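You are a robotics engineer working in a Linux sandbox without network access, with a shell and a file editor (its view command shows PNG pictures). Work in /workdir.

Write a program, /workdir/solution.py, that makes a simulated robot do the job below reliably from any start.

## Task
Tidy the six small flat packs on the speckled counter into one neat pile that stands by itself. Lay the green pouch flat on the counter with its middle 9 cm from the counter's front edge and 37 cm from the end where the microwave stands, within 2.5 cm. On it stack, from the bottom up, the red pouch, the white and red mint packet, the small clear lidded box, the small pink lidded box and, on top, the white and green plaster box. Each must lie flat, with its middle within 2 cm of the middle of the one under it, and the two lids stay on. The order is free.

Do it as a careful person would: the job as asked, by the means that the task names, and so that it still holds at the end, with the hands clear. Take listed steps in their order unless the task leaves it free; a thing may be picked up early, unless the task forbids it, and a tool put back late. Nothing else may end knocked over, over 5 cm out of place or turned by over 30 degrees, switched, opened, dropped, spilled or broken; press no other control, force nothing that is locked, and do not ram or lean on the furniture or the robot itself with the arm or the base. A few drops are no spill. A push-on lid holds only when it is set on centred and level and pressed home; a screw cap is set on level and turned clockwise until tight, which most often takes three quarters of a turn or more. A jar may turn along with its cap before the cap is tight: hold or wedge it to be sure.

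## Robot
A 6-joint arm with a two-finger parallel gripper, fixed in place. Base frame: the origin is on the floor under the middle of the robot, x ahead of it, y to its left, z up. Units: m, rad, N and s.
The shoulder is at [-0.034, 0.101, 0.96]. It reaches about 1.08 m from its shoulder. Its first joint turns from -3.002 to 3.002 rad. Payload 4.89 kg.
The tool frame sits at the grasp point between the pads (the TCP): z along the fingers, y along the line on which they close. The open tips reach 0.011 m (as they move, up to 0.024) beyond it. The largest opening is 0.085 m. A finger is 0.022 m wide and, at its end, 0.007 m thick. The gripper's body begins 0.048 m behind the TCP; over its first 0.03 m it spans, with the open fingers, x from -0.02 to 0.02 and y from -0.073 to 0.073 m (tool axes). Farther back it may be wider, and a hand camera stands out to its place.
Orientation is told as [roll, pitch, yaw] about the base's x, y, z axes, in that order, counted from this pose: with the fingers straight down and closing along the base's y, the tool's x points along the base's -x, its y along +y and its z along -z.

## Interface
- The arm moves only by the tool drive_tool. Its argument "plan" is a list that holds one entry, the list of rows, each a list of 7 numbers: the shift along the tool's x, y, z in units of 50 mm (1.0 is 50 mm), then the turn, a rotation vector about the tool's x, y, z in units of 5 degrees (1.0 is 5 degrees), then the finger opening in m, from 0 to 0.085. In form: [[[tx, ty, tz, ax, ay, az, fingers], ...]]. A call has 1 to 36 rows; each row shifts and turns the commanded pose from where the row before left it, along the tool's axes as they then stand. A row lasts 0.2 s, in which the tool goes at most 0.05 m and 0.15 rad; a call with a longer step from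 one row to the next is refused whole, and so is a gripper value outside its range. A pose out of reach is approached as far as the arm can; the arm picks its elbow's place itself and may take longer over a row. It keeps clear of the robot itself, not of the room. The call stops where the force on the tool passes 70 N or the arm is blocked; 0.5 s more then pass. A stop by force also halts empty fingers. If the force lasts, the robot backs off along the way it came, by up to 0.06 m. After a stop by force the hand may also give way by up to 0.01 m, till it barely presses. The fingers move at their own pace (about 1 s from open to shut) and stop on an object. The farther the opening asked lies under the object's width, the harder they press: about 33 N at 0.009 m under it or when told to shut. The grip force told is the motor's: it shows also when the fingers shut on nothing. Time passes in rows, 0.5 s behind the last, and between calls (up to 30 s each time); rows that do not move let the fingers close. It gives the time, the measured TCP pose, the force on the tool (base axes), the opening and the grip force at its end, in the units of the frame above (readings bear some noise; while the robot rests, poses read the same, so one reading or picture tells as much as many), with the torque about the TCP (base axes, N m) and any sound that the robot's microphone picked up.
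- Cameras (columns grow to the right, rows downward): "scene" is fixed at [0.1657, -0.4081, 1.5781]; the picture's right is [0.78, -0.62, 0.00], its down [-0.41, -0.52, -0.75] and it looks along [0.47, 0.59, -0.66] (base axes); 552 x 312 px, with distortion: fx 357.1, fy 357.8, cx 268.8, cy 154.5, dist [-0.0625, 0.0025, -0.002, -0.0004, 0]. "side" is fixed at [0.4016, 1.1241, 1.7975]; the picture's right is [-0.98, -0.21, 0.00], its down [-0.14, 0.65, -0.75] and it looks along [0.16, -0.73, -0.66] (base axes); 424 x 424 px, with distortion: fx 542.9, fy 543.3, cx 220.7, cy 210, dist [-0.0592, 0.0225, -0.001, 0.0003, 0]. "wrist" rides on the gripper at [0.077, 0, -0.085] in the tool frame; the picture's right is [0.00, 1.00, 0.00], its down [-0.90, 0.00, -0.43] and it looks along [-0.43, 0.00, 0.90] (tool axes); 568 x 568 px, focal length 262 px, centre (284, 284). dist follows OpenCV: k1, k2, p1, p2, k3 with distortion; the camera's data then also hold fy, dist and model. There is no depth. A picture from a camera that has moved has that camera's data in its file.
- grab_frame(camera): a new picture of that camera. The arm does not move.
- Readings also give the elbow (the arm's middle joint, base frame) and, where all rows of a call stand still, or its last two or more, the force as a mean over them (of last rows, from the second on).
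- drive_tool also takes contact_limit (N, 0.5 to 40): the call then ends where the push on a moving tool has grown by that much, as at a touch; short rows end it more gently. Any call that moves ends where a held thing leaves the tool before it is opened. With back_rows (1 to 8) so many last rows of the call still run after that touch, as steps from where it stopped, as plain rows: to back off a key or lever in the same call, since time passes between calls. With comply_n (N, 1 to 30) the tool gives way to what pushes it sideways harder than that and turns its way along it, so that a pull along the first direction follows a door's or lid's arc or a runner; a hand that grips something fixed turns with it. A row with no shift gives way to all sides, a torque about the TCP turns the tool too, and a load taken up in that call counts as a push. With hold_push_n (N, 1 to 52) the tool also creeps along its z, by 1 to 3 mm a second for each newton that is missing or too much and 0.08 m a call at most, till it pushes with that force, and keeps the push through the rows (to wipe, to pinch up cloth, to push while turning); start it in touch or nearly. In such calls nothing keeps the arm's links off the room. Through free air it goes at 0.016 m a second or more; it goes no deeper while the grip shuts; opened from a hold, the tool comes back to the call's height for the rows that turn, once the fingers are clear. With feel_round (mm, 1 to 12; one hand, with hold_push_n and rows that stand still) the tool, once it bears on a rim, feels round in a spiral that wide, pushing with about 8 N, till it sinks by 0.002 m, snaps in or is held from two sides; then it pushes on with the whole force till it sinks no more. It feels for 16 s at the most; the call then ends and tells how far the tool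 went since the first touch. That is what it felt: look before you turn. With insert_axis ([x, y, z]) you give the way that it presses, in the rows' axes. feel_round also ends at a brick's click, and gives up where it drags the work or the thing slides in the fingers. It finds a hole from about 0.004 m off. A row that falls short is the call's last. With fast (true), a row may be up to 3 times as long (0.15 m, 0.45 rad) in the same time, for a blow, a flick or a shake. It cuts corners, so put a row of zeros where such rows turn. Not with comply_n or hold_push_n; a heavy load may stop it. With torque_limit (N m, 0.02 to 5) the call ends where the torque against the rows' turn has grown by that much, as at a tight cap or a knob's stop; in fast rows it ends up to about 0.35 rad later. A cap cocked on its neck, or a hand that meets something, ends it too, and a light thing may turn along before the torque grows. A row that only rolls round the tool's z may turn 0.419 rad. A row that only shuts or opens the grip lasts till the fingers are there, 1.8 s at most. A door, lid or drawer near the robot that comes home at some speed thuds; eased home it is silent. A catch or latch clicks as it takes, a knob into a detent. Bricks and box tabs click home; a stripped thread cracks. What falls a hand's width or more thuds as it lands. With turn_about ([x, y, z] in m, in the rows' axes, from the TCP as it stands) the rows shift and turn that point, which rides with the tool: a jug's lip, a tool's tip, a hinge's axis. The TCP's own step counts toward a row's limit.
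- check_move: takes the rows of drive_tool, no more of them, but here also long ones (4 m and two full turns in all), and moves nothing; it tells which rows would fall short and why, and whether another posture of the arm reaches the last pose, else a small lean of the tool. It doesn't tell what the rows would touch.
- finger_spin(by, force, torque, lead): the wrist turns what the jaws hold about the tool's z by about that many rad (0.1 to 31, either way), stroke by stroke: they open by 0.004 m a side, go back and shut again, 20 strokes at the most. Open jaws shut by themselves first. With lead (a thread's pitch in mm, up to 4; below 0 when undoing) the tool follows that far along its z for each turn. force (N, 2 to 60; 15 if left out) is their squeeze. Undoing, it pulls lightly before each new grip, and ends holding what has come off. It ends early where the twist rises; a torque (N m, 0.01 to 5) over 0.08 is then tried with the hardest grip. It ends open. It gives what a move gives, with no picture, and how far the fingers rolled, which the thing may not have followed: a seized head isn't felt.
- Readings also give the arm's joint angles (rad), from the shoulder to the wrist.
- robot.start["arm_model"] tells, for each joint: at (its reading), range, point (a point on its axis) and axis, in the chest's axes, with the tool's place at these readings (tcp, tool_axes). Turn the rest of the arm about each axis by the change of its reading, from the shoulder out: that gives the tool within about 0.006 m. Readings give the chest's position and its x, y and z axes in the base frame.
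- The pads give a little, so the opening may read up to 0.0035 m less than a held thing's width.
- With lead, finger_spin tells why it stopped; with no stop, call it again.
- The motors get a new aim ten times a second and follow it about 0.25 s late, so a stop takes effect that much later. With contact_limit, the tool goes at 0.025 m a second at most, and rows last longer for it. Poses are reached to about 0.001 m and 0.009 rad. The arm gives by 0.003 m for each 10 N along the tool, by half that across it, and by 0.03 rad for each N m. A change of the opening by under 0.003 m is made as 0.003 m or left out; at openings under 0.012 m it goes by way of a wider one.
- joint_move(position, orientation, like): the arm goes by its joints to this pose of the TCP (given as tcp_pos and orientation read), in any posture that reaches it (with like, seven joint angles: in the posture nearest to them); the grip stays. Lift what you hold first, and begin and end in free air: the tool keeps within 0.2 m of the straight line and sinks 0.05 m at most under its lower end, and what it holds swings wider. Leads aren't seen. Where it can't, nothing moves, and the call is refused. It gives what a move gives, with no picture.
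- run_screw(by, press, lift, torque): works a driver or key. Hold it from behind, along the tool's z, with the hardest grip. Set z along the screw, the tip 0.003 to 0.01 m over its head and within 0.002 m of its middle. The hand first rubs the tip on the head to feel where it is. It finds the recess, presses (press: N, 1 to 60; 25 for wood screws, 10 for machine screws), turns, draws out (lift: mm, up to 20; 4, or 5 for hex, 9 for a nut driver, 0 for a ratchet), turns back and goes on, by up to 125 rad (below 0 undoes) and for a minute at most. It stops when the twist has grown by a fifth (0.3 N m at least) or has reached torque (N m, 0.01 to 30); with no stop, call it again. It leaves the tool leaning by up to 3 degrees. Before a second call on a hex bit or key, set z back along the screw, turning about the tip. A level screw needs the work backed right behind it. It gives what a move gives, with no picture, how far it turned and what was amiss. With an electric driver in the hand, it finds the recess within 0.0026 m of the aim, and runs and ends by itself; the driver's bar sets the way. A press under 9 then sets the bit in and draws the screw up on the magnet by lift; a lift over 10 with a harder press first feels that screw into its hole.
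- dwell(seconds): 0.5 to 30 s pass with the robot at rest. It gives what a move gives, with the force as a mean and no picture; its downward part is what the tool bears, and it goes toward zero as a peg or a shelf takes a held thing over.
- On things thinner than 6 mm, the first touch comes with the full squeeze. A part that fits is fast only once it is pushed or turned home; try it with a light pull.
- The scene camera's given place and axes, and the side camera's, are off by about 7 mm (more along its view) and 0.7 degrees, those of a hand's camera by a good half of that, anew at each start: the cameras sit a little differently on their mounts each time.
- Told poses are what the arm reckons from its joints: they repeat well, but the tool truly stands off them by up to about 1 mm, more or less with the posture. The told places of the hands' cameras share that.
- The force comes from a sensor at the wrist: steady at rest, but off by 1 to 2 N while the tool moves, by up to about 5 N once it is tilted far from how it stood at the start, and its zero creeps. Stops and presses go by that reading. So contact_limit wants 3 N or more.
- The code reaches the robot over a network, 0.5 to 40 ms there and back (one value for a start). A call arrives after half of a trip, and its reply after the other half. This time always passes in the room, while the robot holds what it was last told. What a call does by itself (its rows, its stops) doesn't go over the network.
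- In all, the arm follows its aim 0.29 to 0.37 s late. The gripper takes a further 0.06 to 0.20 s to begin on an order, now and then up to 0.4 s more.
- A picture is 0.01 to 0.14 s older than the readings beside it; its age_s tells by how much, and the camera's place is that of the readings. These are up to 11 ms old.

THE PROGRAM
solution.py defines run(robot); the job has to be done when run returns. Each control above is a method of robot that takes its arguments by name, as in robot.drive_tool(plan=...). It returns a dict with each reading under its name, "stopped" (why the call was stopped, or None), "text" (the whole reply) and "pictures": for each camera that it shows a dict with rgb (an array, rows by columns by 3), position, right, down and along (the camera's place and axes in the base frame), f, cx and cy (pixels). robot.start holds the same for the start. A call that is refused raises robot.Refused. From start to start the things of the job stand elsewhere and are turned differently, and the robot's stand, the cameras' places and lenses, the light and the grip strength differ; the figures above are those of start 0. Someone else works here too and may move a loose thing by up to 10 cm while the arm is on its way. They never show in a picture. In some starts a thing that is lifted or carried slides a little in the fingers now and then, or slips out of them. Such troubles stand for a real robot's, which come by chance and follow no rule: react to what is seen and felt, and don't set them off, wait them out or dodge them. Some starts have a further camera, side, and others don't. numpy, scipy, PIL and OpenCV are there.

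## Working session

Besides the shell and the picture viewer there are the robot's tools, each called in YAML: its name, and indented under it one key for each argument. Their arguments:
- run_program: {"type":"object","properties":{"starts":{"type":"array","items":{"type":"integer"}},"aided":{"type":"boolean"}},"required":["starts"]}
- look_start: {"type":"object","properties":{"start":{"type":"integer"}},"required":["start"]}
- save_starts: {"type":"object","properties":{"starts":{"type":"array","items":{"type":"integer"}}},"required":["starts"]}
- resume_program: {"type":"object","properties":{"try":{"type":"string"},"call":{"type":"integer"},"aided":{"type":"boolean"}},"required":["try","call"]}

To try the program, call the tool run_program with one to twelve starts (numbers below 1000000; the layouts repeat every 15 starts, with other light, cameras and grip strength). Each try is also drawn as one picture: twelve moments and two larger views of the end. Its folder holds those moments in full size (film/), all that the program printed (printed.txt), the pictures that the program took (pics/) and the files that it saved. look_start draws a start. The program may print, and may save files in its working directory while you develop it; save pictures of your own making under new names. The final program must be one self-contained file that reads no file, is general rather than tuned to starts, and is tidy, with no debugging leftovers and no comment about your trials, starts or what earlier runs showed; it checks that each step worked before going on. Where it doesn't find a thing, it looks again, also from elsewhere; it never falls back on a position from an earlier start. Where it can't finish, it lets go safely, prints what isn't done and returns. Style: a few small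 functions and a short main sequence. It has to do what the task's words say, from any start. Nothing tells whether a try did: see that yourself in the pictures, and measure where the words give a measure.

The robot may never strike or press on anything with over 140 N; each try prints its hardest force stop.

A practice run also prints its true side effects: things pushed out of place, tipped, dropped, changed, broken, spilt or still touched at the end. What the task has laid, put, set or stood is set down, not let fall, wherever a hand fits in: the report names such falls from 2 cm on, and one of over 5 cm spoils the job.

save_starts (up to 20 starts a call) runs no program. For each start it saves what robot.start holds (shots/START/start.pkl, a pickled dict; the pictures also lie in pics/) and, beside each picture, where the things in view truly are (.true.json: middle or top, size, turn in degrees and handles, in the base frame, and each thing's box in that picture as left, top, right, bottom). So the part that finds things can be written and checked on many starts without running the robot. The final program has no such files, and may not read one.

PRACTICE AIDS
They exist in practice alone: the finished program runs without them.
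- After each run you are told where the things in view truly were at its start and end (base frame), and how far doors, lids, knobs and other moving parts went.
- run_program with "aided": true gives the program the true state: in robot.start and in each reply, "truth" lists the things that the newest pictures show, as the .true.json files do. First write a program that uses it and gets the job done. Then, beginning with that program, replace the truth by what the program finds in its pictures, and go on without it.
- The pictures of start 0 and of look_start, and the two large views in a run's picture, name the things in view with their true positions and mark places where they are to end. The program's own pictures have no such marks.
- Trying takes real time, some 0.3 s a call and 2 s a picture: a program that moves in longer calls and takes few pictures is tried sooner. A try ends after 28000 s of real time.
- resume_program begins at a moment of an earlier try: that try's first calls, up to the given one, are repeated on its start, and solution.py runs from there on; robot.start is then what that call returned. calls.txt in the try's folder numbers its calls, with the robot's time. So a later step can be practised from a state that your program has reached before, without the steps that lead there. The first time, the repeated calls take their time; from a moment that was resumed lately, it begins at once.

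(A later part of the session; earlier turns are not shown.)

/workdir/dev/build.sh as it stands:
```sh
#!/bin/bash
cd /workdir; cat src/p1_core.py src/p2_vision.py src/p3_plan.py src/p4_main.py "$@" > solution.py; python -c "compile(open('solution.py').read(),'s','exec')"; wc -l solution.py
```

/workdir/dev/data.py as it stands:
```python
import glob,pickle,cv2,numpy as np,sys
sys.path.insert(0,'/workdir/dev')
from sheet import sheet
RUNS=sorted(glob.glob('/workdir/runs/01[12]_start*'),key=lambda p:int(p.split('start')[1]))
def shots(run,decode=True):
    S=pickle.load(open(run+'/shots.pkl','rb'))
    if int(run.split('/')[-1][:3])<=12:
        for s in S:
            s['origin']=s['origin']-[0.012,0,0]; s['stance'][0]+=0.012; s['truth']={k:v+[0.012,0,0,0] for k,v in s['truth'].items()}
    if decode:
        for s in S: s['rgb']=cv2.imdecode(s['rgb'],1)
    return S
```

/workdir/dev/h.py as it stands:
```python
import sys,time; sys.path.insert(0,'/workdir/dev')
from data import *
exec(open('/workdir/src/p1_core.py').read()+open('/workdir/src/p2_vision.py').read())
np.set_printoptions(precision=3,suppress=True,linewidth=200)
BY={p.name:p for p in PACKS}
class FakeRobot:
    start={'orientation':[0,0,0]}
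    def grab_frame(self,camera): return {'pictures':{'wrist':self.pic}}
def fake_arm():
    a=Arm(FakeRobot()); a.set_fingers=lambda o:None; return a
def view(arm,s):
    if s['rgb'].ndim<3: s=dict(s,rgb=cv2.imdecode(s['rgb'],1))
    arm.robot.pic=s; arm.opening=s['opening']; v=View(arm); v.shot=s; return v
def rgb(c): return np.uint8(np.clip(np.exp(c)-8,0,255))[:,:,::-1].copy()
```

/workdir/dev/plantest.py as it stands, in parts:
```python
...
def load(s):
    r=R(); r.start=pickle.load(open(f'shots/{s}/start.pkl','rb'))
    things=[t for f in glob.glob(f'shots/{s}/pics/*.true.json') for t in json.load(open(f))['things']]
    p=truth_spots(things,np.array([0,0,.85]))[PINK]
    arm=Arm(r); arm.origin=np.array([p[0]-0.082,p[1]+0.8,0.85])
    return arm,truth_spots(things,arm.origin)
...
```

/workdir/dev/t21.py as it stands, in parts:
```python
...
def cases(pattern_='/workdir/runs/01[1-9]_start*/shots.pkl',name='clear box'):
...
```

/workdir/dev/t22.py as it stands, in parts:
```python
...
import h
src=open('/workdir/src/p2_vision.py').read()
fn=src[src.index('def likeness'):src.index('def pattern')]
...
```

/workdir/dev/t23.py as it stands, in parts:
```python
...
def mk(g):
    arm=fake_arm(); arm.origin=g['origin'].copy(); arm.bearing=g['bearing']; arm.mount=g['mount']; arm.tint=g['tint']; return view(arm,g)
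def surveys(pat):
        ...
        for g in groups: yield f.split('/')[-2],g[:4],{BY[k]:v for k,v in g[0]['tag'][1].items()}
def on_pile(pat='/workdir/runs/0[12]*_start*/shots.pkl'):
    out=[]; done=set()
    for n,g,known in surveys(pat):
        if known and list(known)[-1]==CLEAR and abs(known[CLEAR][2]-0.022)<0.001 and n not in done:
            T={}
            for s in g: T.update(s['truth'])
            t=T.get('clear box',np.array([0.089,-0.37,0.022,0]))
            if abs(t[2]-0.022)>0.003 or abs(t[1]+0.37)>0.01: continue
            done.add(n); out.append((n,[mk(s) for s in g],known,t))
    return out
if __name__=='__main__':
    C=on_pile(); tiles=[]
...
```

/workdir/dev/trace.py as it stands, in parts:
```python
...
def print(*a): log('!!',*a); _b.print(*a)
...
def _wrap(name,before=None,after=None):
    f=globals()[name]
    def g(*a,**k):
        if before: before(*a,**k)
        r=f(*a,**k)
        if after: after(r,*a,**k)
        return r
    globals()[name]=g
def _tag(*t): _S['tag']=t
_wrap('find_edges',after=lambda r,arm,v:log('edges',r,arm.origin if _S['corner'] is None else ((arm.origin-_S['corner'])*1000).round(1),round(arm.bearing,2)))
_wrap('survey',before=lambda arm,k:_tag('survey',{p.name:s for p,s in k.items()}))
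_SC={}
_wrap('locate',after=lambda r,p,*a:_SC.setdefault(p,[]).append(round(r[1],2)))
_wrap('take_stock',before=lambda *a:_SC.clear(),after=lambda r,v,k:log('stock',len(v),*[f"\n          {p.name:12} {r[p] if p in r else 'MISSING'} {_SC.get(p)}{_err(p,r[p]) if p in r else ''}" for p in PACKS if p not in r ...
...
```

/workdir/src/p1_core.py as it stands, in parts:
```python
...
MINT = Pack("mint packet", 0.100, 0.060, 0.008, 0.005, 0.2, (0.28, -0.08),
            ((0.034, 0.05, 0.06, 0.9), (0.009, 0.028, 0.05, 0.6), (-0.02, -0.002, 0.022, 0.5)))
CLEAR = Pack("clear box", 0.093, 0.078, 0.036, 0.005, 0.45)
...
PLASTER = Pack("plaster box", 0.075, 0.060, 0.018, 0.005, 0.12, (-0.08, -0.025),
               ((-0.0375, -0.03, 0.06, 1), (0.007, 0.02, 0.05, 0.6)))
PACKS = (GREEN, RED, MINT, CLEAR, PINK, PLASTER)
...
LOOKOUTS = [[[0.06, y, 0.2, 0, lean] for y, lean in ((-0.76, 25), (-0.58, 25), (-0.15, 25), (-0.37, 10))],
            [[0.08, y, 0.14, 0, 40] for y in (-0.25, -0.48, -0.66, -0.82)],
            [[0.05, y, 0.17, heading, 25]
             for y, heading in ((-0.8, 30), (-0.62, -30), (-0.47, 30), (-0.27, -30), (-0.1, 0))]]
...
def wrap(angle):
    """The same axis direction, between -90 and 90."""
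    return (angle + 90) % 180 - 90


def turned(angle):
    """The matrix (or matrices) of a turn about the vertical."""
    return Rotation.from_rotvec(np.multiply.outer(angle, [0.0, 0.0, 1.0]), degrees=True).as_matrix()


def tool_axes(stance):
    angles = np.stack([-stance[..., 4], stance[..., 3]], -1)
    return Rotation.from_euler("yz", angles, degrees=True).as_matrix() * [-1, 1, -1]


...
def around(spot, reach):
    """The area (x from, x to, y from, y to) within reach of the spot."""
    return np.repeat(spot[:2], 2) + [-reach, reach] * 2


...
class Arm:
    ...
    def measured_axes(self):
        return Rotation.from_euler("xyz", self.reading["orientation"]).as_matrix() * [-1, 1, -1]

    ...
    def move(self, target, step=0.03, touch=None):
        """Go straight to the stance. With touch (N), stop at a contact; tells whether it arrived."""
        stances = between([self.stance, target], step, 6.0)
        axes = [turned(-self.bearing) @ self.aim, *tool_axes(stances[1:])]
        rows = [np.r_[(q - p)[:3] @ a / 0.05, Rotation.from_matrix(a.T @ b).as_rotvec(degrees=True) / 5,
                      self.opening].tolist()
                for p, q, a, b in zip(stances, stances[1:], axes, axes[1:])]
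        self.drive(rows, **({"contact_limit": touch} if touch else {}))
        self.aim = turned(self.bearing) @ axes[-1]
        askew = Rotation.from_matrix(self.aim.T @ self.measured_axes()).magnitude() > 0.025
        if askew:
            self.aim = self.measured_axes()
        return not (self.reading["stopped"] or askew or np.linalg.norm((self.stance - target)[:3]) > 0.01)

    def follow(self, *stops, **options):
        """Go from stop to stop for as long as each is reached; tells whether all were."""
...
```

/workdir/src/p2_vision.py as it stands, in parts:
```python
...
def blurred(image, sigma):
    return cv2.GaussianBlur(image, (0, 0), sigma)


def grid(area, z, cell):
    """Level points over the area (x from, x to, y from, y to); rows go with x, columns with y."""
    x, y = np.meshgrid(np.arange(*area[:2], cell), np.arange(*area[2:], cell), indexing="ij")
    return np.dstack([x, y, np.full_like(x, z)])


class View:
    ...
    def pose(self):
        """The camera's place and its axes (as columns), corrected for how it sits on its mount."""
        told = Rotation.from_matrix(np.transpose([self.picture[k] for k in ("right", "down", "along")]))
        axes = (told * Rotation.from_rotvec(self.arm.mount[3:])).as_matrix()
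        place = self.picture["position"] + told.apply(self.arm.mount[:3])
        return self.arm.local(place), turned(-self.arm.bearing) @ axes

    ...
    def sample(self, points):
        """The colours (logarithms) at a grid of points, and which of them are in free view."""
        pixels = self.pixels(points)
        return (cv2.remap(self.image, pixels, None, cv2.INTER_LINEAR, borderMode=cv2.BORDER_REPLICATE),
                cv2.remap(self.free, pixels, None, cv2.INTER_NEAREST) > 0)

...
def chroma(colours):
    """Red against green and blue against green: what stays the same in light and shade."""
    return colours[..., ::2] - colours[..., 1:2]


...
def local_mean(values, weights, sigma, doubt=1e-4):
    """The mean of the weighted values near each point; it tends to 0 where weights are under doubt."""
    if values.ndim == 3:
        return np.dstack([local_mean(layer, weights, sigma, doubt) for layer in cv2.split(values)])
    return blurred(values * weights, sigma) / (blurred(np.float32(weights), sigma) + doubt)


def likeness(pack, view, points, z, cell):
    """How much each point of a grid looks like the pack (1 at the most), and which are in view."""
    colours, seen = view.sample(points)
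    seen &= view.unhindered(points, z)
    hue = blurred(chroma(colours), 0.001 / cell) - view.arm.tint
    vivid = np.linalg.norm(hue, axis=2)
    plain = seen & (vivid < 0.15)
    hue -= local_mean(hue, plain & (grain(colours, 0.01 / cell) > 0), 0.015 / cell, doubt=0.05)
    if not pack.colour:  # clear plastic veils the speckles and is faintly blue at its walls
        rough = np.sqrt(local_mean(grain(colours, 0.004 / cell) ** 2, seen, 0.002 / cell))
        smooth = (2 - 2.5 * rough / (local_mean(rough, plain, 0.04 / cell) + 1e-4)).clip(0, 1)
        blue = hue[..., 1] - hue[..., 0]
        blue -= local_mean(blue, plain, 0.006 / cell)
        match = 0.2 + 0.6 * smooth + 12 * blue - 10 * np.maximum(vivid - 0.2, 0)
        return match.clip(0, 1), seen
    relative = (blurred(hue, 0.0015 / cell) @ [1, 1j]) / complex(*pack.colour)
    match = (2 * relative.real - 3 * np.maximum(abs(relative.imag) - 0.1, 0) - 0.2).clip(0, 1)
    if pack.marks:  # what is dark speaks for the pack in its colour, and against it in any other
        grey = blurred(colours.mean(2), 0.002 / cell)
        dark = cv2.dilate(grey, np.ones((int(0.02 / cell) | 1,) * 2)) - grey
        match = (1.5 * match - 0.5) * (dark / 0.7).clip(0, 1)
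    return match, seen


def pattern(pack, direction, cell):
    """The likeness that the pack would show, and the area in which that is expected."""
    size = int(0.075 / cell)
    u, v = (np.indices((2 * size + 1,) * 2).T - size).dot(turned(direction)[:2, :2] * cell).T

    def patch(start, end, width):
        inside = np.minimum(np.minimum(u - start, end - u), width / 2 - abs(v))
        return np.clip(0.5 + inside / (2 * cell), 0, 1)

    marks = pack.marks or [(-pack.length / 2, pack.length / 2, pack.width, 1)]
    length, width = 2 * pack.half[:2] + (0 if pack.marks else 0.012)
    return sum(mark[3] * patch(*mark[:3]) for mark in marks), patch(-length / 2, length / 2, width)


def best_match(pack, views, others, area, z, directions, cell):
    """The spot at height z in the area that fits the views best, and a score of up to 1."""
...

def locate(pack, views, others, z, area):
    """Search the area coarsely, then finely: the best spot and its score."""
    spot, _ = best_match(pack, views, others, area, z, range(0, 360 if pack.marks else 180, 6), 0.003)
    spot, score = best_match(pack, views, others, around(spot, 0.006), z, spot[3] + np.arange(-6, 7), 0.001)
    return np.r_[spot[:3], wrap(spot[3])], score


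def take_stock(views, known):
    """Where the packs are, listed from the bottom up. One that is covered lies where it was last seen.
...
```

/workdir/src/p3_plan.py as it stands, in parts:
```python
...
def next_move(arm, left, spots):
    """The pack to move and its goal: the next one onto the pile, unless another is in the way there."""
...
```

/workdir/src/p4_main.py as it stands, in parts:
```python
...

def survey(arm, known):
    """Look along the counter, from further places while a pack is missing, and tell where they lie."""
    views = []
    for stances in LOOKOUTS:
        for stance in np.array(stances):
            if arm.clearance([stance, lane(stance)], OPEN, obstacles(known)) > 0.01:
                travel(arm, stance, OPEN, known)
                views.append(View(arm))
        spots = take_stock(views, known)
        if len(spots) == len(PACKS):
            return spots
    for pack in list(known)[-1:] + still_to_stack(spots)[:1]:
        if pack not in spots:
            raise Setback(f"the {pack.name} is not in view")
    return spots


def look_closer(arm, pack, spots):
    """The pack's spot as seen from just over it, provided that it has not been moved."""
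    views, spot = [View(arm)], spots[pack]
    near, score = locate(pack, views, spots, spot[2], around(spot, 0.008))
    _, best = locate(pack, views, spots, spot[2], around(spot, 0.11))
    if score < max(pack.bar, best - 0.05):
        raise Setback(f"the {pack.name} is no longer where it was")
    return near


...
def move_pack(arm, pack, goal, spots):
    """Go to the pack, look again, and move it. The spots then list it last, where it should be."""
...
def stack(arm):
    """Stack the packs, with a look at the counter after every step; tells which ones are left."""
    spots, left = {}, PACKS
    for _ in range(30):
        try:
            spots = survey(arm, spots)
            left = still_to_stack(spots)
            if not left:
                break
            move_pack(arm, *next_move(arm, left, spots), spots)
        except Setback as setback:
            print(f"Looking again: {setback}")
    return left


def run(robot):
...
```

View /workdir/v/clearbad.png

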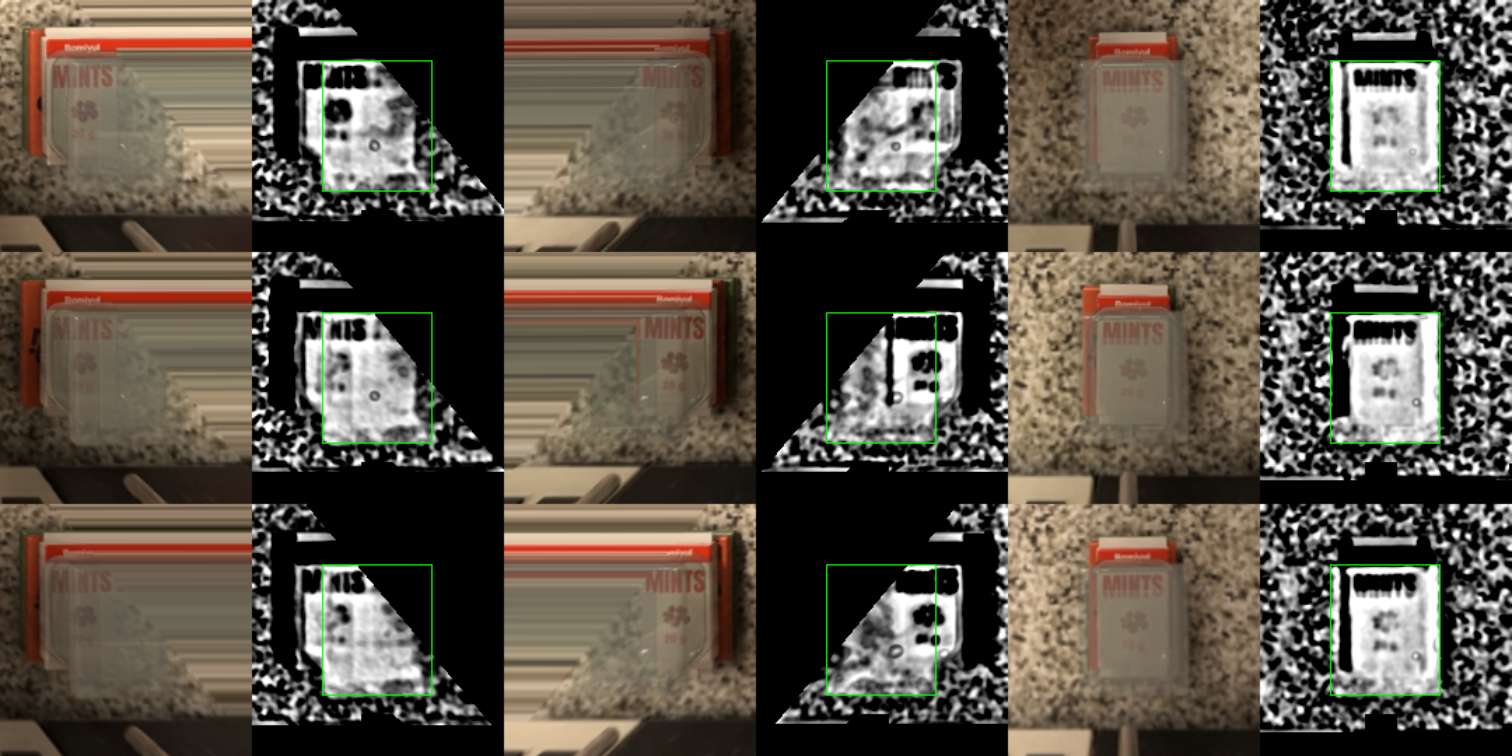

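```bash
cd /workdir/dev; cat > t24.py <<'E'
from t23 import *
import t21
src=open('/workdir/src/p2_vision.py').read()
fn=src[src.index('def likeness'):src.index('def pattern')]
ON=on_pile(); BARE=[]; FLOOR=[]; done=set()
for n,g,known in surveys('/workdir/runs/0[12]*_start*/shots.pkl'):
    if known and list(known)[-1]==MINT and abs(known[MINT][2]-0.014)<0.001 and n not in done and n>'019':
        done.add(n); BARE.append((n,[mk(s) for s in g],known))
HOV=[c for c in t21.cases() if abs(c[3][2])<0.003][::2]
def test(label,repl):
    f=fn
    for a,b in repl: assert a in f,a; f=f.replace(a,b)
    exec(f,h.__dict__); exec(f,t21.__dict__); R=[]
    for n,V,known,t in ON:
        O={p:s for p,s in known.items() if p!=CLEAR}
        r,sc=best_match(CLEAR,V,O,around(t,0.02),0.022,range(-6,7,3),0.0015); r2,sc2=best_match(CLEAR,V,O,around(t,0.03),0.022,range(30,151,10),0.0015)
        R.append([*((r-t)[:2]*1000),sc,sc-sc2])
    R=np.array(R); out=f'{label:22} on: err {abs(R[:,:2]).max(0).round(1)} score {R[:,2].min():.2f}/{np.median(R[:,2]):.2f} margin {R[:,3].min():.3f}/{np.median(R[:,3]):.3f}'
    R=[]
    for n,V,known in BARE:
        O={p:s for p,s in known.items() if p!=CLEAR}
        a=best_match(CLEAR,V,O,around(known[MINT],0.04),0.022,range(0,180,15),0.002)[1]
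        b=best_match(CLEAR,V,O,around(known[CLEAR],0.01),0,known[CLEAR][3]+np.array([0]),0.002)[1]
        R.append([a,b])
    R=np.array(R); out+=f' | bare {R[:,0].max():.2f}/{np.median(R[:,0]):.2f} real {R[:,1].min():.2f}/{np.median(R[:,1]):.2f}'
    R=[]
    for n,v,spots,t in HOV:
        r,sc=best_match(CLEAR,[v],spots,around(t,0.015),0,t[3]+np.array([-2,0,2]),0.001); R.append([*((r-t)[:2]*1000),sc])
    R=np.array(R); print(out,f'| hover {abs(R[:,:2]).max(0).round(1)} {R[:,2].min():.2f}',flush=True)
line="match = 0.2 + 0.6 * smooth + 12 * blue - 10 * np.maximum(vivid - 0.2, 0)"
def veil(level,lo,hi,k=10):
    return [(line,f"match = np.where(hue[...,0]>{lo}, {level}, 0.2 + 0.6 * smooth + 12 * blue) - {k} * np.maximum(vivid - np.where(hue[...,0]>{lo},{hi},0.2), 0)")]
if __name__=='__main__':
  if sys.argv[1]=='0':
    print(len(ON),len(BARE),len(HOV)); test('now',[]); test('veil .8 .08 .3',veil(0.8,0.08,0.3)); test('veil .8 .12 .3',veil(0.8,0.12,0.3));test('veil .8 .08 .4',veil(0.8,0.08,0.4))
  else:
    test('prev',[("blue -= local_mean(blue, plain, 0.006 / cell)","blue = blue - blurred(blue, 0.006 / cell)")]); test('veil .6 .08 .3',veil(0.6,0.08,0.3)); test('veil 1 .08 .25',veil(1,0.08,0.25)); test('veil .8 .05 .3',veil(0.8,0.05,0.3))
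E
export OMP_NUM_THREADS=1; python t24.py 0 > /tmp/a0 & python t24.py 1 > /tmp/a1; wait; cat /tmp/a0 /tmp/a1
```

```text
19 16 12
now                    on: err [2.5 2. ] score 0.50/0.54 margin 0.003/0.029 | bare 0.24/0.19 real 0.33/0.64 | hover [2. 1.] 0.58
veil .8 .08 .3         on: err [3.5 2. ] score 0.63/0.67 margin 0.045/0.077 | bare 0.34/0.26 real 0.44/0.64 | hover [2. 1.] 0.57
veil .8 .12 .3         on: err [3.5 2. ] score 0.60/0.63 margin 0.062/0.078 | bare 0.32/0.23 real 0.42/0.64 | hover [2. 1.] 0.58
veil .8 .08 .4         on: err [3.5 2. ] score 0.63/0.67 margin 0.044/0.073 | bare 0.38/0.30 real 0.48/0.64 | hover [2. 1.] 0.57
prev                   on: err [8. 2.] score 0.59/0.61 margin 0.035/0.065 | bare 0.49/0.48 real 0.60/0.64 | hover [ 2. 14.] 0.60
veil .6 .08 .3         on: err [2. 2.] score 0.61/0.64 margin 0.055/0.078 | bare 0.31/0.24 real 0.41/0.64 | hover [2. 1.] 0.58
veil 1 .08 .25         on: err [3.5 2.5] score 0.64/0.70 margin 0.035/0.079 | bare 0.35/0.27 real 0.43/0.64 | hover [2. 1.] 0.57
veil .8 .05 .3         on: err [6.5 7. ] score 0.67/0.70 margin 0.033/0.050 | bare 0.39/0.29 real 0.47/0.64 | hover [15. 15.] 0.58
```

```bash
cd /workdir; python - <<'E'
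p='src/p2_vision.py'; s=open(p).read()
a="""        match = 0.2 + 0.6 * smooth + 12 * blue - 10 * np.maximum(vivid - 0.2, 0)
        return match.clip(0, 1), seen
"""
b="""        red = hue[..., 0] > 0.12  # red print under it shows through, but pale
        match = np.where(red, 0.7, 0.2 + 0.6 * smooth + 12 * blue)
        return (match - 10 * np.maximum(vivid - np.where(red, 0.3, 0.2), 0)).clip(0, 1), seen
"""
assert a in s; open(p,'w').write(s.replace(a,b))
E
for s in 100 101 102 103 104 105 106 107 108 109 110 111; do echo "$s: $(grep -m1 -A6 stock runs/020_start$s/log.txt | grep -o '\] \[[-0-9., ]*\]\|MISSING.*' | tr -d '][\n') | stocks: $(grep -o 'stock [0-9]*' runs/020_start$s/log.txt | sort | uniq -c | tr -s ' \n' ' ') | min closer $(grep -o 'closer.*' runs/020_start$s/log.txt | grep -o '\] \[[0-9.]*' | tr -d '][ ' | sort | head -2 | tr '\n' ' ') | grip $(grep -o 'gripped [0-9.]* [0-9.]*' runs/020_start$s/log.txt | head -6| awk '{printf "%s ",$3}')"; done; grep -v "stopped in row .*: the force" runs/020_start108/log.txt | grep -v "closer\|set down\|gripped" | cut -c1-120 | head -60
```

```text
100:  0.75 0.96 0.96 0.71 0.99 0.88 | stocks:  9 stock 4  | min closer 0.37 0.72  | grip 7.0 6.7 19.2 18.5 18.3 12.3 
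101:  0.66 0.94 0.93 0.61 0.62 0.71 | stocks:  8 stock 4  | min closer 0.58 0.6  | grip 7.8 8.2 26.8 22.9 23.2 20.7 
102:  0.84 0.98 0.4 0.62 0.98 0.56 | stocks:  9 stock 4  | min closer 0.51 0.6  | grip 6.9 6.5 16.0 18.3 18.4 11.6 
103:  0.92 0.98 0.84 0.62 0.98 0.7 | stocks:  8 stock 4  | min closer 0.6 0.74  | grip 7.7 7.8 25.7 22.7 23.5 18.4 
104:  0.84 0.98 0.81 0.63 0.99 0.76 | stocks:  9 stock 4  | min closer 0.6 0.72  | grip 7.6 7.0 17.4 18.4 16.8 12.7 
105:  0.8 0.96 1.05 0.65 0.98 0.91 | stocks:  29 stock 4  | min closer 0.64 0.67  | grip 6.9 9.7 6.7 20.7 19.9 20.6 
106:  0.83 0.97 0.85 0.64 0.98 0.79 | stocks:  10 stock 4  | min closer 0.61 0.62  | grip 7.2 7.8 18.2 17.4 16.3 14.8 
107:  0.86 0.98 0.86 0.61 0.99 0.74 | stocks:  9 stock 4  | min closer 0.6 0.73  | grip 6.9 6.8 18.1 16.9 16.8 9.7 
108:  0.82 0.95 1.05 0.6 0.98 0.87 | stocks:  13 stock 4  | min closer 0.6 0.65  | grip 6.6 6.2 19.5 17.8 18.2 18.8 
109:  0.68 0.96 0.81 0.64 0.99 0.8 | stocks:  30 stock 4  | min closer 0.64 0.65  | grip 7.9 7.5 22.4 16.5 18.6 18.0 
110:  0.76 0.98 0.71 0.61 0.98 0.75 | stocks:  18 stock 4  | min closer 0.6 0.65  | grip 7.3 7.0 18.7 18.6 17.9 18.0 
111:  0.83 0.97 0.93 0.63 0.99 0.23 | stocks:  8 stock 4  | min closer 0.15 0.6  | grip 7.8 7.7 18.3 17.6 17.8 16.3 
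   4.5 edges False [ 0.5372 -0.1076  0.8495] 0.0
   7.5 edges False [ 0.542  -0.1074  0.8495] 0.26
  10.7 edges False [0.5431 0.0931 0.8495] 0.26
  13.8 edges True [0.542  0.5431 0.8495] 0.26
  16.3 edges True [0.543  0.5464 0.8495] 0.26
  37.5 edges True [0.5404 0.5499 0.8494] -0.06
  52.2 stock 4 
          green pouch  [  0.118  -0.091   0.    -90.   ] [0.82] 
          red pouch    [  0.096  -0.227   0.    -90.   ] [0.95] 
          mint packet  [ 0.058 -0.575  0.     1.   ] [1.05] 
          clear box    [ 0.08 -0.67  0.    0.  ] [0.6] 
          pink box     [ 0.081 -0.8    0.     0.   ] [0.98] 
          plaster box  [  0.203  -0.65    0.    -54.   ] [0.87]
  52.2 plan green pouch Slide [ 0.1066 -0.091   0.0782  0.     10.    ] 0.05499999999999999 [-0.03  0.    0.    0.    0.
  66.0 plan green pouch Slide [ 0.1066 -0.091   0.0782  0.     10.    ] 0.05499999999999999 [-0.03  0.    0.    0.    0.
  81.4 slid True
  98.5 stock 4 
          green pouch  [  0.088  -0.091   0.    -90.   ] [0.79, -0.06, -0.22, -0.2, -0.06, 0.18]
  98.5 plan green pouch Carry [  0.088   -0.0849   0.0763 -90.       5.    ] 0.085 0.075
 116.5 plan green pouch Carry [  0.089   -0.0839   0.0763 -90.       5.    ] 0.085 0.075
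 166.9 stock 4
 166.9 plan red pouch Carry [  0.096   -0.2209   0.0763 -90.       5.    ] 0.085 0.075
 185.7 plan red pouch Carry [  0.097   -0.2199   0.0763 -90.       5.    ] 0.085 0.075
 235.8 stock 4 
          red pouch    [ 0.092 -0.371  0.007  0.   ] [0.14, -0.06, -0.22, 0.1, 0.15, 0.94]
 235.8 plan mint packet Slide [ 0.0462 -0.575   0.082   0.     10.    ] 0.039999999999999994 [0.   0.03 0.   0.   0.  ]
 251.0 plan mint packet Slide [ 0.0462 -0.575   0.082   0.     10.    ] 0.039999999999999994 [0.   0.03 0.   0.   0.  ]
 265.6 slid True
 279.9 stock 4 
          red pouch    [ 0.091 -0.371  0.007  0.   ] [0.05, 0.94] 
          mint packet  [ 0.058 -0.544  0.    -1.   ] [1.05, -0.01, -0.11, 0.34, 0.01, 0.46]
 279.9 plan mint packet Carry [ 0.0516 -0.5439  0.0806 -1.      5.    ] 0.08 0.06
 295.5 plan mint packet Carry [ 0.0516 -0.5441  0.0806  1.      5.    ] 0.08 0.06
 342.4 stock 4 
          mint packet  [ 0.091 -0.371  0.014 -1.   ] [0.01, -0.01, -0.11, -0.09, 0.0, 1.03]
 342.4 plan clear box Carry [ 0.075  -0.67    0.0933  0.      5.    ] 0.085 0.078
 356.7 plan clear box Carry [ 0.076  -0.6699  0.0933 -1.      5.    ] 0.085 0.078
 407.0 stock 4 
          clear box    [  0.098  -0.376   0.022 -89.   ] [0.3, 0.27, 0.17, 0.07, 0.09, 0.49]
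 407.0 plan clear box Shove [ 0.0905 -0.2895  0.0987  0.      5.    ] 0 [ 0.0021 -0.123   0.      0.      0.    ]
 426.8 shoved [ 0.0949 -0.2895  0.0487  0.      5.    ] [ 0.0021 -0.123   0.      0.      0.    ]
 444.4 stock 4 
          mint packet  [ 0.091 -0.369  0.014 -1.   ] [0.01, 0.0, 1.03] 
          clear box    [ 0.083 -0.464  0.    -4.   ] [0.69, 0.27, 0.18, 0.54, 0.51, 0.5]
 444.4 plan clear box Carry [ 0.077  -0.4636  0.0933 -4.      5.    ] 0.085 0.078
 457.9 plan clear box Carry [ 0.078  -0.4625  0.0933 -5.      5.    ] 0.085 0.078
 504.7 stock 4 
          clear box    [  0.098  -0.377   0.022 -89.   ] [0.3, 0.28, 0.17, 0.09, 0.09, 0.49]
 504.7 plan clear box Shove [ 0.0905 -0.2905  0.0987  0.      5.    ] 0 [ 0.0021 -0.123   0.      0.      0.    ]
 523.2 shoved [ 0.0949 -0.2905  0.0487  0.      5.    ] [ 0.0021 -0.123   0.      0.      0.    ]
 540.6 stock 4 
          mint packet  [ 0.091 -0.367  0.014 -1.   ] [0.01, 0.0, 1.02] 
          clear box    [ 0.088 -0.466  0.    -3.   ] [0.67, 0.27, 0.18, 0.51, 0.47, 0.46]
 540.6 plan clear box Carry [ 0.082  -0.4657  0.0933 -3.      5.    ] 0.085 0.078
 553.5 plan clear box Carry [ 0.083  -0.4637  0.0933 -3.      5.    ] 0.085 0.078
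 599.4 stock 4 
          clear box    [ 0.09  -0.371  0.022  1.   ] [0.3, 0.27, 0.16, 0.09, 0.08, 0.52]
 599.4 plan pink box Carry [ 0.0749 -0.8     0.0889  0.      5.    ] 0.085 0.073
 612.3 plan pink box Carry [ 0.0759 -0.8     0.0889  0.      5.    ] 0.085 0.073
 660.5 stock 4 
```

```bash
cd /workdir/dev; cat > t25.py <<'E'
from t23 import *
def hovers(name,pat):
    for f in sorted(glob.glob(pat)):
        try: S=pickle.load(open(f,'rb'))
        except Exception: continue
        for s in S:
            if s['tag'][0]=='hover' and s['tag'][1]==name and len(s['tag'])>2:
                yield f.split('/')[-2],s,{BY[k]:v for k,v in s['tag'][2].items()}; break
if __name__=='__main__':
    tiles=[]
    for name,starts in (('plaster box',(111,100,102,105)),('mint packet',(102,110))):
      p=BY[name]
      for st in starts:
        pat=f'/workdir/runs/020_start{st}/shots.pkl'
        n,g,known=next(surveys(pat)); V=[mk(s) for s in g]; t=take_stock(V,{})[p]
        v=min(V,key=lambda v:abs(v.pose()[0][1]-t[1])); H=[mk(s) for n,s,k in hovers(name,pat)]
        col=[]
        for v in [v]+(H or [v]):
            if H and v is H[0]: t=list(hovers(name,pat))[0][2][p]
            pts=grid(around(t,0.06),p.height,0.001); m,seen=likeness(p,v,pts,0,0.001); c,_=v.sample(pts)
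            col+=[rgb(c),cv2.cvtColor(np.uint8((m*170+85).clip(0,255)*seen),8)]
        tiles.append(np.vstack([c[:120,:120] for c in col])); print(st,t,v.arm.tint)
    cv2.imwrite('/workdir/v/pl.png',cv2.resize(np.hstack(tiles),None,fx=2,fy=2))
E
python t25.py
```

```text
111 [  0.239  -0.717   0.    -27.   ] [ 0.136 -0.146]
100 [ 0.26  -0.564  0.    63.   ] [ 0.122 -0.211]
102 [ 0.21  -0.615  0.    54.   ] [ 0.116 -0.141]
105 [  0.201  -0.587   0.    -45.   ] [ 0.132 -0.225]
102 [ 0.039 -0.474  0.    -1.   ] [ 0.116 -0.141]
110 [ 0.187 -0.713  0.    -1.   ] [ 0.152 -0.175]
```

View /workdir/v/pl.png

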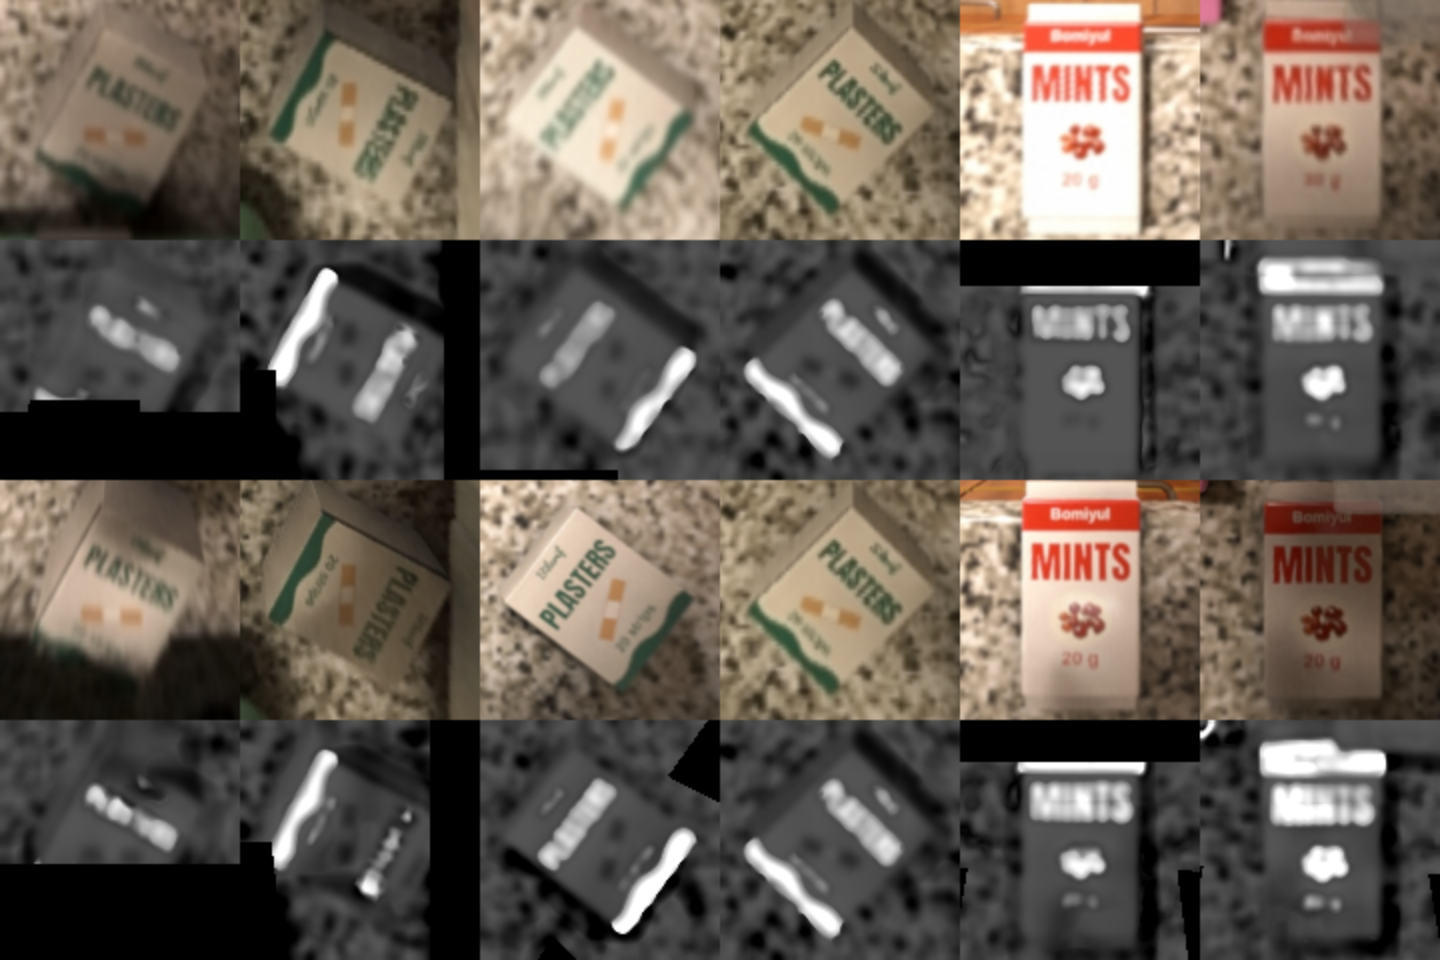

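```bash
cd /workdir; grep -B7 -A4 "out of reach" runs/020_start105/log.txt | cut -c1-170; grep -B2 "out of reach" runs/019_start11/log.txt | cut -c1-150; python - <<'E'
import pickle,numpy as np
np.set_printoptions(precision=3,suppress=True)
S=pickle.load(open('runs/019_start11/shots.pkl','rb'))
for s in S:
    if 1780<s['t']<1860: print(s['t'],s['tag'][0],s['stance'])
E
```

```text
1388.0 plan clear box Carry [ 0.08   -0.4767  0.0933 -3.      5.    ] 0.085 0.078
1398.3 gripped 0.0781 20.3 [1.0, -0.9, 0.8]
1412.6 set down True [ 1.   0.1 -1.3] [1.4, -0.2, 4.1] 0.0781
1433.1 stock 4 
          clear box    [ 0.098 -0.379  0.022 89.   ] [0.32, 0.29, 0.21, 0.11, 0.11, 0.5]
1433.1 plan clear box Shove [ 0.0935 -0.2925  0.0987  0.      5.    ] 0 [-0.0023 -0.133   0.      0.      0.    ]
1453.5 shoved [ 0.0979 -0.2925  0.0487  0.      5.    ] [-0.0023 -0.133   0.      0.      0.    ]
1464.2 !! Looking again: a move ended early (out of reach)
1464.2 !! Not done. Still to be stacked: clear box, pink box, plaster box
          plaster box  MISSING [0.01, 0.0, 0.0, 0.0, 0.0, -0.03]
1806.2 !! Looking again: the plaster box is not in view
1836.8 !! Looking again: a move ended early (out of reach)
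--
          plaster box  MISSING [0.01, 0.0, 0.0, 0.0, 0.0, -0.03]
1901.6 !! Looking again: the plaster box is not in view
1933.0 !! Looking again: a move ended early (out of reach)
--
          plaster box  MISSING [0.01, 0.0, 0.0, 0.0, 0.0, -0.04]
1997.8 !! Looking again: the plaster box is not in view
2028.2 !! Looking again: a move ended early (out of reach)
--
          plaster box  MISSING [0.01, 0.0, 0.0, 0.0, 0.0, -0.04]
2091.4 !! Looking again: the plaster box is not in view
2122.5 !! Looking again: a move ended early (out of reach)
1792.2 survey [ 0.048 -0.799  0.171 30.    25.   ]
1795.9 survey [  0.053  -0.621   0.169 -30.     25.   ]
1799.6 survey [ 0.051 -0.47   0.168 30.    25.   ]
1803.3 survey [  0.053  -0.27    0.168 -30.     25.   ]
1806.2 survey [ 0.052 -0.1    0.168 -0.    25.   ]
1838.7 survey [ 0.06  -0.759  0.2   -0.    25.   ]
1841.5 survey [ 0.062 -0.581  0.199 -0.    25.   ]
1846.2 survey [ 0.066 -0.15   0.196 -0.    25.   ]
1849.5 survey [ 0.057 -0.37   0.202 -0.    10.   ]
```

```bash
cd /workdir/dev; cat > t26.py <<'E'
from h import *
cam=None
for r in sys.argv[1:]:
    S=pickle.load(open(f'/workdir/runs/{r}/shots.pkl','rb')); out=[]
    for s in S:
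        if s['tag'][0]=='survey' and abs(s['stance'][1]+0.15)<0.02 and abs(s['stance'][3])<1:
            A=turned(s['bearing'])@tool_axes(s['stance']); C=np.transpose([s[k] for k in ('right','down','along')]); rel=A.T@C
            if cam is None or not out: cam=rel
            out.append(f"{s['t']:.0f}:{Rotation.from_matrix(rel@cam.T).magnitude()*1000:.0f}/{np.linalg.norm(s['stance'][:3]-[0.06,-0.15,0.2])*1000:.0f}")
    print(r,' '.join(out))
E
python t26.py 019_start11 020_start105 020_start109 020_start100 020_start110 020_start106; grep -o "the commanded pose[a-z ,']*" -h /workdir/runs/0{19,20}*/printed.txt | sort | uniq -c; grep -c "held thing left" /workdir/runs/020*/log.txt
```

```text
019_start11 42:0/1 107:4/1 176:4/2 229:6/2 264:3/2 312:6/2 377:3/2 430:6/3 468:6/0 507:4/3 571:7/1 636:10/2 689:5/3 794:6/2 899:8/2 1004:9/3 1112:11/4 1220:11/4 1327:11/4 1434:11/5 1540:12/5 1645:13/5 1749:17/7 1846:19/7 1943:17/7 2038:17/8
020_start105 41:0/1 86:4/1 153:4/1 221:2/0 266:5/1 328:6/1 392:8/1 427:7/1 486:6/1 520:10/1 580:10/0 614:9/2 673:11/1 706:14/1 765:14/1 799:13/2 857:17/1 892:16/1 952:17/0 987:18/1 1047:15/1 1084:16/1 1144:19/2 1179:16/1 1241:18/1 1276:18/0 1335:23/1 1370:22/0 1430:19/1
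020_start109 49:0/2 110:3/2 176:0/1 238:3/1 300:6/2 337:3/2 398:5/1 436:7/2 494:7/2 530:12/1 589:9/2 625:9/2 685:10/2 721:10/1 781:11/1 839:14/1 876:15/3 936:12/2 973:17/2 1033:13/3 1070:13/2 1130:17/2 1168:18/1 1228:20/2 1265:18/2 1325:17/2 1363:22/3 1424:23/2 1461:22/2 1521:25/1
020_start100 47:0/1 108:6/2 155:7/2 220:4/2 280:9/1 339:8/2 399:5/2 445:2/1 511:1/2
020_start110 48:0/1 113:5/1 182:6/2 246:4/2 309:6/2 346:5/1 405:5/1 443:6/1 502:6/2 538:7/2 595:8/1 654:4/2 689:10/1 748:11/1 784:9/2 842:7/1 904:9/1 963:10/2
020_start106 39:0/1 100:4/1 147:4/1 215:4/1 258:4/1 315:4/1 374:4/1 435:4/1 474:1/1 535:1/1
      1 the commanded pose is now the measured one
     28 the commanded pose now lies on the row's line, as far along as the tool got
/workdir/runs/020_start100/log.txt:0
/workdir/runs/020_start101/log.txt:0
/workdir/runs/020_start102/log.txt:0
/workdir/runs/020_start103/log.txt:0
/workdir/runs/020_start104/log.txt:0
/workdir/runs/020_start105/log.txt:0
/workdir/runs/020_start106/log.txt:0
/workdir/runs/020_start107/log.txt:0
/workdir/runs/020_start108/log.txt:0
/workdir/runs/020_start109/log.txt:0
/workdir/runs/020_start110/log.txt:0
/workdir/runs/020_start111/log.txt:0
```

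```bash
cd /workdir; python - <<'E'
def sub(p,*pairs):
    s=open(p).read()
    for a,b in pairs:
        assert s.count(a)==1,a
        s=s.replace(a,b)
    open(p,'w').write(s)
sub('src/p1_core.py',
("""        askew = Rotation.from_matrix(self.aim.T @ self.measured_axes()).magnitude() > 0.025
        if askew:
            self.aim = self.measured_axes()
        return not (self.reading["stopped"] or askew or np.linalg.norm((self.stance - target)[:3]) > 0.01)
""","""        askew = Rotation.from_matrix(self.aim.T @ self.measured_axes()).magnitude()
        if askew > 0.01:
            self.aim = self.measured_axes()
        short = np.linalg.norm((self.stance - target)[:3])
        return not self.reading["stopped"] and askew < 0.03 and short < 0.015
"""))
sub('src/p2_vision.py',
('''def locate(pack, views, others, z, area):
    """Search the area coarsely, then finely: the best spot and its score."""
    spot, _ = best_match(pack, views, others, area, z, range(0, 360 if pack.marks else 180, 6), 0.003)
    spot, score = best_match(pack, views, others, around(spot, 0.006), z, spot[3] + np.arange(-6, 7), 0.001)
    return np.r_[spot[:3], wrap(spot[3])], score
''','''def refine(pack, views, others, spot):
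    """The best spot within a few millimetres and degrees of the given one, and its score."""
    directions = np.add.outer(spot[3] + np.arange(-6, 7), [0, 180] if pack.marks else [0]).ravel()
    spot, score = best_match(pack, views, others, around(spot, 0.006), spot[2], directions, 0.001)
    return np.r_[spot[:3], wrap(spot[3])], score


def locate(pack, views, others, z, area):
    """Search the area coarsely, then finely: the best spot and its score."""
    spot, _ = best_match(pack, views, others, area, z, range(0, 360 if pack.marks else 180, 6), 0.003)
    return refine(pack, views, others, spot)
'''))
sub('src/p4_main.py',
('''def survey(arm, known):
    """Look along the counter, from further places while a pack is missing, and tell where they lie."""
    views = []
    for stances in LOOKOUTS:
''','''def survey(arm, known, rounds):
    """Where the packs lie, after so many rounds of looking, or more while one of them is missing."""
    views = []
    for done, stances in enumerate(LOOKOUTS, 1):
'''),
("        if len(spots) == len(PACKS):\n","        if len(spots) == len(PACKS) and done >= rounds:\n"),
("""    near, score = locate(pack, views, spots, spot[2], around(spot, 0.008))
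""","""    near, score = refine(pack, views, spots, spot)
"""),
("    if score < max(pack.bar, best - 0.05):","    if score < max(pack.bar / 2, best - 0.05):"),
("""    spots, left = {}, PACKS
    for _ in range(30):
        try:
            spots = survey(arm, spots)
""","""    spots, left, setbacks = {}, PACKS, 0
    for _ in range(30):
        try:
            spots = survey(arm, spots, rounds=1 + setbacks // 2 % len(LOOKOUTS))
"""),
("""            move_pack(arm, *next_move(arm, left, spots), spots)
        except Setback as setback:
            print(f"Looking again: {setback}")
""","""            move_pack(arm, *next_move(arm, left, spots), spots)
            setbacks = 0
        except Setback as setback:
            print(f"Looking again: {setback}")
            setbacks += 1
"""))
sub('dev/trace.py',("before=lambda arm,k:_tag('survey'","before=lambda arm,k,rounds:_tag('survey'"),
("_wrap('locate',after","_wrap('refine',after"))
E
cat > dev/t27.py <<'E'
from t25 import *
import collections
# closer look: accuracy and margins on all saved hovers that have truth or the program's result
R=collections.defaultdict(list)
for name in list(BY)[int(sys.argv[1])::2]:
    p=BY[name]
    for n,s,spots in hovers(name,'/workdir/runs/0[12]*_start*/shots.pkl'):
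        if n<'018' or spots[p][2]>0: continue
        v=mk(s); near,sc=refine(p,[v],spots,spots[p]); b,best=locate(p,[v],spots,0,around(spots[p],0.11))
        R[name].append([sc,best-sc,abs(near-spots[p])[:2].max()*1000,abs(wrap(near[3]-spots[p][3]))])
        if best-sc>0.02: print(n,name,round(sc,2),round(best,2),spots[p],b)
    A=np.array(R[name]); print(name,len(A),'score',np.sort(A[:,0])[:3],'gain',np.sort(A[:,1])[-3:],'shift',np.sort(A[:,2])[-3:],'turn',np.sort(A[:,3])[-3:])
E
cd dev; export OMP_NUM_THREADS=1; python t27.py 0 > /tmp/a0 & python t27.py 1 > /tmp/a1; wait; cat /tmp/a0 /tmp/a1
```

```text
019_start5 green pouch 0.17 0.45 [  0.08   -0.057   0.    -90.   ] [  0.043  -0.07    0.    -87.   ]
green pouch 20 score [0.169 0.573 0.574] gain [0.    0.    0.283] shift [3. 3. 6.] turn [0. 1. 6.]
020_start101 mint packet -0.03 1.0 [ 0.053 -0.501  0.    -1.   ] [ 0.107 -0.532  0.    -1.   ]
mint packet 20 score [-0.033  0.508  0.849] gain [0.    0.    1.028] shift [1. 1. 6.] turn [2. 3. 6.]
pink box 15 score [0.983 0.988 0.988] gain [0. 0. 0.] shift [1. 1. 1.] turn [0. 0. 0.]
red pouch 20 score [0.869 0.87  0.872] gain [0. 0. 0.] shift [2. 2. 2.] turn [0. 0. 0.]
clear box 20 score [0.578 0.594 0.595] gain [0.001 0.001 0.001] shift [2. 2. 2.] turn [2. 2. 2.]
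020_start111 plaster box 0.15 0.2 [  0.239  -0.717   0.    -27.   ] [  0.256  -0.73    0.    -30.   ]
plaster box 13 score [0.152 0.374 0.623] gain [0.    0.    0.046] shift [1. 2. 2.] turn [1. 2. 2.]
```

save_starts:
  starts: [200,201,202,203,204,205,206,207,208,209,210,211,212,213,214,215,216,217,218,219]

```text
shots/200: start.pkl, pics/000_scene.true.json, pics/000_wrist.true.json, pics/000_side.true.json
shots/201: start.pkl, pics/000_scene.true.json, pics/000_wrist.true.json, pics/000_side.true.json
shots/202: start.pkl, pics/000_scene.true.json, pics/000_wrist.true.json, pics/000_side.true.json
shots/203: start.pkl, pics/000_scene.true.json, pics/000_wrist.true.json, pics/000_side.true.json
shots/204: start.pkl, pics/000_scene.true.json, pics/000_wrist.true.json, pics/000_side.true.json
shots/205: start.pkl, pics/000_scene.true.json, pics/000_wrist.true.json, pics/000_side.true.json
shots/206: start.pkl, pics/000_scene.true.json, pics/000_wrist.true.json, pics/000_side.true.json
shots/207: start.pkl, pics/000_scene.true.json, pics/000_wrist.true.json, pics/000_side.true.json
shots/208: start.pkl, pics/000_scene.true.json, pics/000_wrist.true.json, pics/000_side.true.json
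shots/209: start.pkl, pics/000_scene.true.json, pics/000_wrist.true.json, pics/000_side.true.json
shots/210: start.pkl, pics/000_scene.true.json, pics/000_wrist.true.json, pics/000_side.true.json
shots/211: start.pkl, pics/000_scene.true.json, pics/000_wrist.true.json, pics/000_side.true.json
shots/212: start.pkl, pics/000_scene.true.json, pics/000_wrist.true.json, pics/000_side.true.json
shots/213: start.pkl, pics/000_scene.true.json, pics/000_wrist.true.json, pics/000_side.true.json
shots/214: start.pkl, pics/000_scene.true.json, pics/000_wrist.true.json, pics/000_side.true.json
shots/215: start.pkl, pics/000_scene.true.json, pics/000_wrist.true.json, pics/000_side.true.json
shots/216: start.pkl, pics/000_scene.true.json, pics/000_wrist.true.json, pics/000_side.true.json
shots/217: start.pkl, pics/000_scene.true.json, pics/000_wrist.true.json, pics/000_side.true.json
shots/218: start.pkl, pics/000_scene.true.json, pics/000_wrist.true.json, pics/000_side.true.json
shots/219: start.pkl, pics/000_scene.true.json, pics/000_wrist.true.json, pics/000_side.true.json
```

```bash
cd /workdir/dev; cat > t28.py <<'E'
from t25 import *
import os
def build():
    C=[]
    for f in sorted(glob.glob('/workdir/runs/0[12]*_start*/shots.pkl')):
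        if f.split('/')[-2]<'013': continue
        try: n,g,known=next(surveys(f))
        except StopIteration: continue
        st=n.split('start')[1]
        if any(c[0].split('start')[1].split()[0]==st for c in C): continue
        V=[mk(s) for s in g]; spots=take_stock(V,{}); 
        if PLASTER not in spots: continue
        C.append((n+' survey',g,{p.name:s for p,s in spots.items()}))
        for n,s,k in hovers('plaster box',f):
            if k[PLASTER][2]==0: C.append((n+' hover',[s],{p.name:s for p,s in k.items()}))
    pickle.dump(C,open('pl.pkl','wb'))
if not os.path.exists('pl.pkl'): build()
PC=[(n,[mk(s) for s in g],{BY[k]:v for k,v in sp.items()}) for n,g,sp in pickle.load(open('pl.pkl','rb'))]
if __name__=='__main__':
    acc=[]
    for n,V,sp in PC:
        t=sp[PLASTER]; r,sc=max((best_match(PLASTER,V,sp,around(t,0.003),0,t[3]+f+np.array([-1,0,1]),0.001) for f in (0,180)),key=lambda b:b[1])
        v=min(V,key=lambda v:abs(v.pose()[0][1]-t[1]))
        g=grid((-0.04,0.04,-0.032,0.032),0,0.001)@turned(r[3]).T+[r[0],r[1],0.018]; c,seen=v.sample(g); acc.append(chroma(c)-v.arm.tint)
    A=np.array(acc); m=np.median(A,0); print(len(A)); 
    print('along',[(i-40,*m[i,20:44].mean(0).round(2)) for i in range(22,42,1)])
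    print('across',[(j-32,*m[28:34,j].mean(0).round(2)) for j in range(10,54,2)])
    print(np.sort(A[:,29:33,20:27].mean((1,2)),0)[[0,1,len(A)//2,-1]])
E
python t28.py | sed 's/np.float[0-9]*//g'
```

```text
35
along [(-18, (-0.02), (0.02)), (-17, (-0.01), (0.02)), (-16, (0.0), (0.01)), (-15, (0.02), (-0.01)), (-14, (0.03), (-0.03)), (-13, (0.05), (-0.05)), (-12, (0.05), (-0.06)), (-11, (0.05), (-0.06)), (-10, (0.05), (-0.05)), (-9, (0.05), (-0.04)), (-8, (0.04), (-0.04)), (-7, (0.05), (-0.04)), (-6, (0.05), (-0.05)), (-5, (0.06), (-0.06)), (-4, (0.06), (-0.06)), (-3, (0.05), (-0.06)), (-2, (0.04), (-0.05)), (-1, (0.03), (-0.03)), (0, (0.01), (-0.01)), (1, (0.0), (0.01))]
across [(-22, (-0.02), (0.03)), (-20, (-0.02), (0.03)), (-18, (-0.02), (0.03)), (-16, (-0.01), (0.03)), (-14, (-0.0), (0.02)), (-12, (0.01), (0.01)), (-10, (0.02), (-0.01)), (-8, (0.04), (-0.04)), (-6, (0.04), (-0.03)), (-4, (0.01), (0.01)), (-2, (-0.0), (0.02)), (0, (-0.0), (0.02)), (2, (0.01), (0.0)), (4, (0.07), (-0.07)), (6, (0.13), (-0.16)), (8, (0.13), (-0.16)), (10, (0.11), (-0.14)), (12, (0.08), (-0.09)), (14, (0.04), (-0.04)), (16, (0.0), (0.01)), (18, (-0.01), (0.02)), (20, (-0.01), (0.03))]
[[-0.078 -0.113]
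 [-0.077 -0.067]
 [ 0.021 -0.013]
 [ 0.125  0.02 ]]
```

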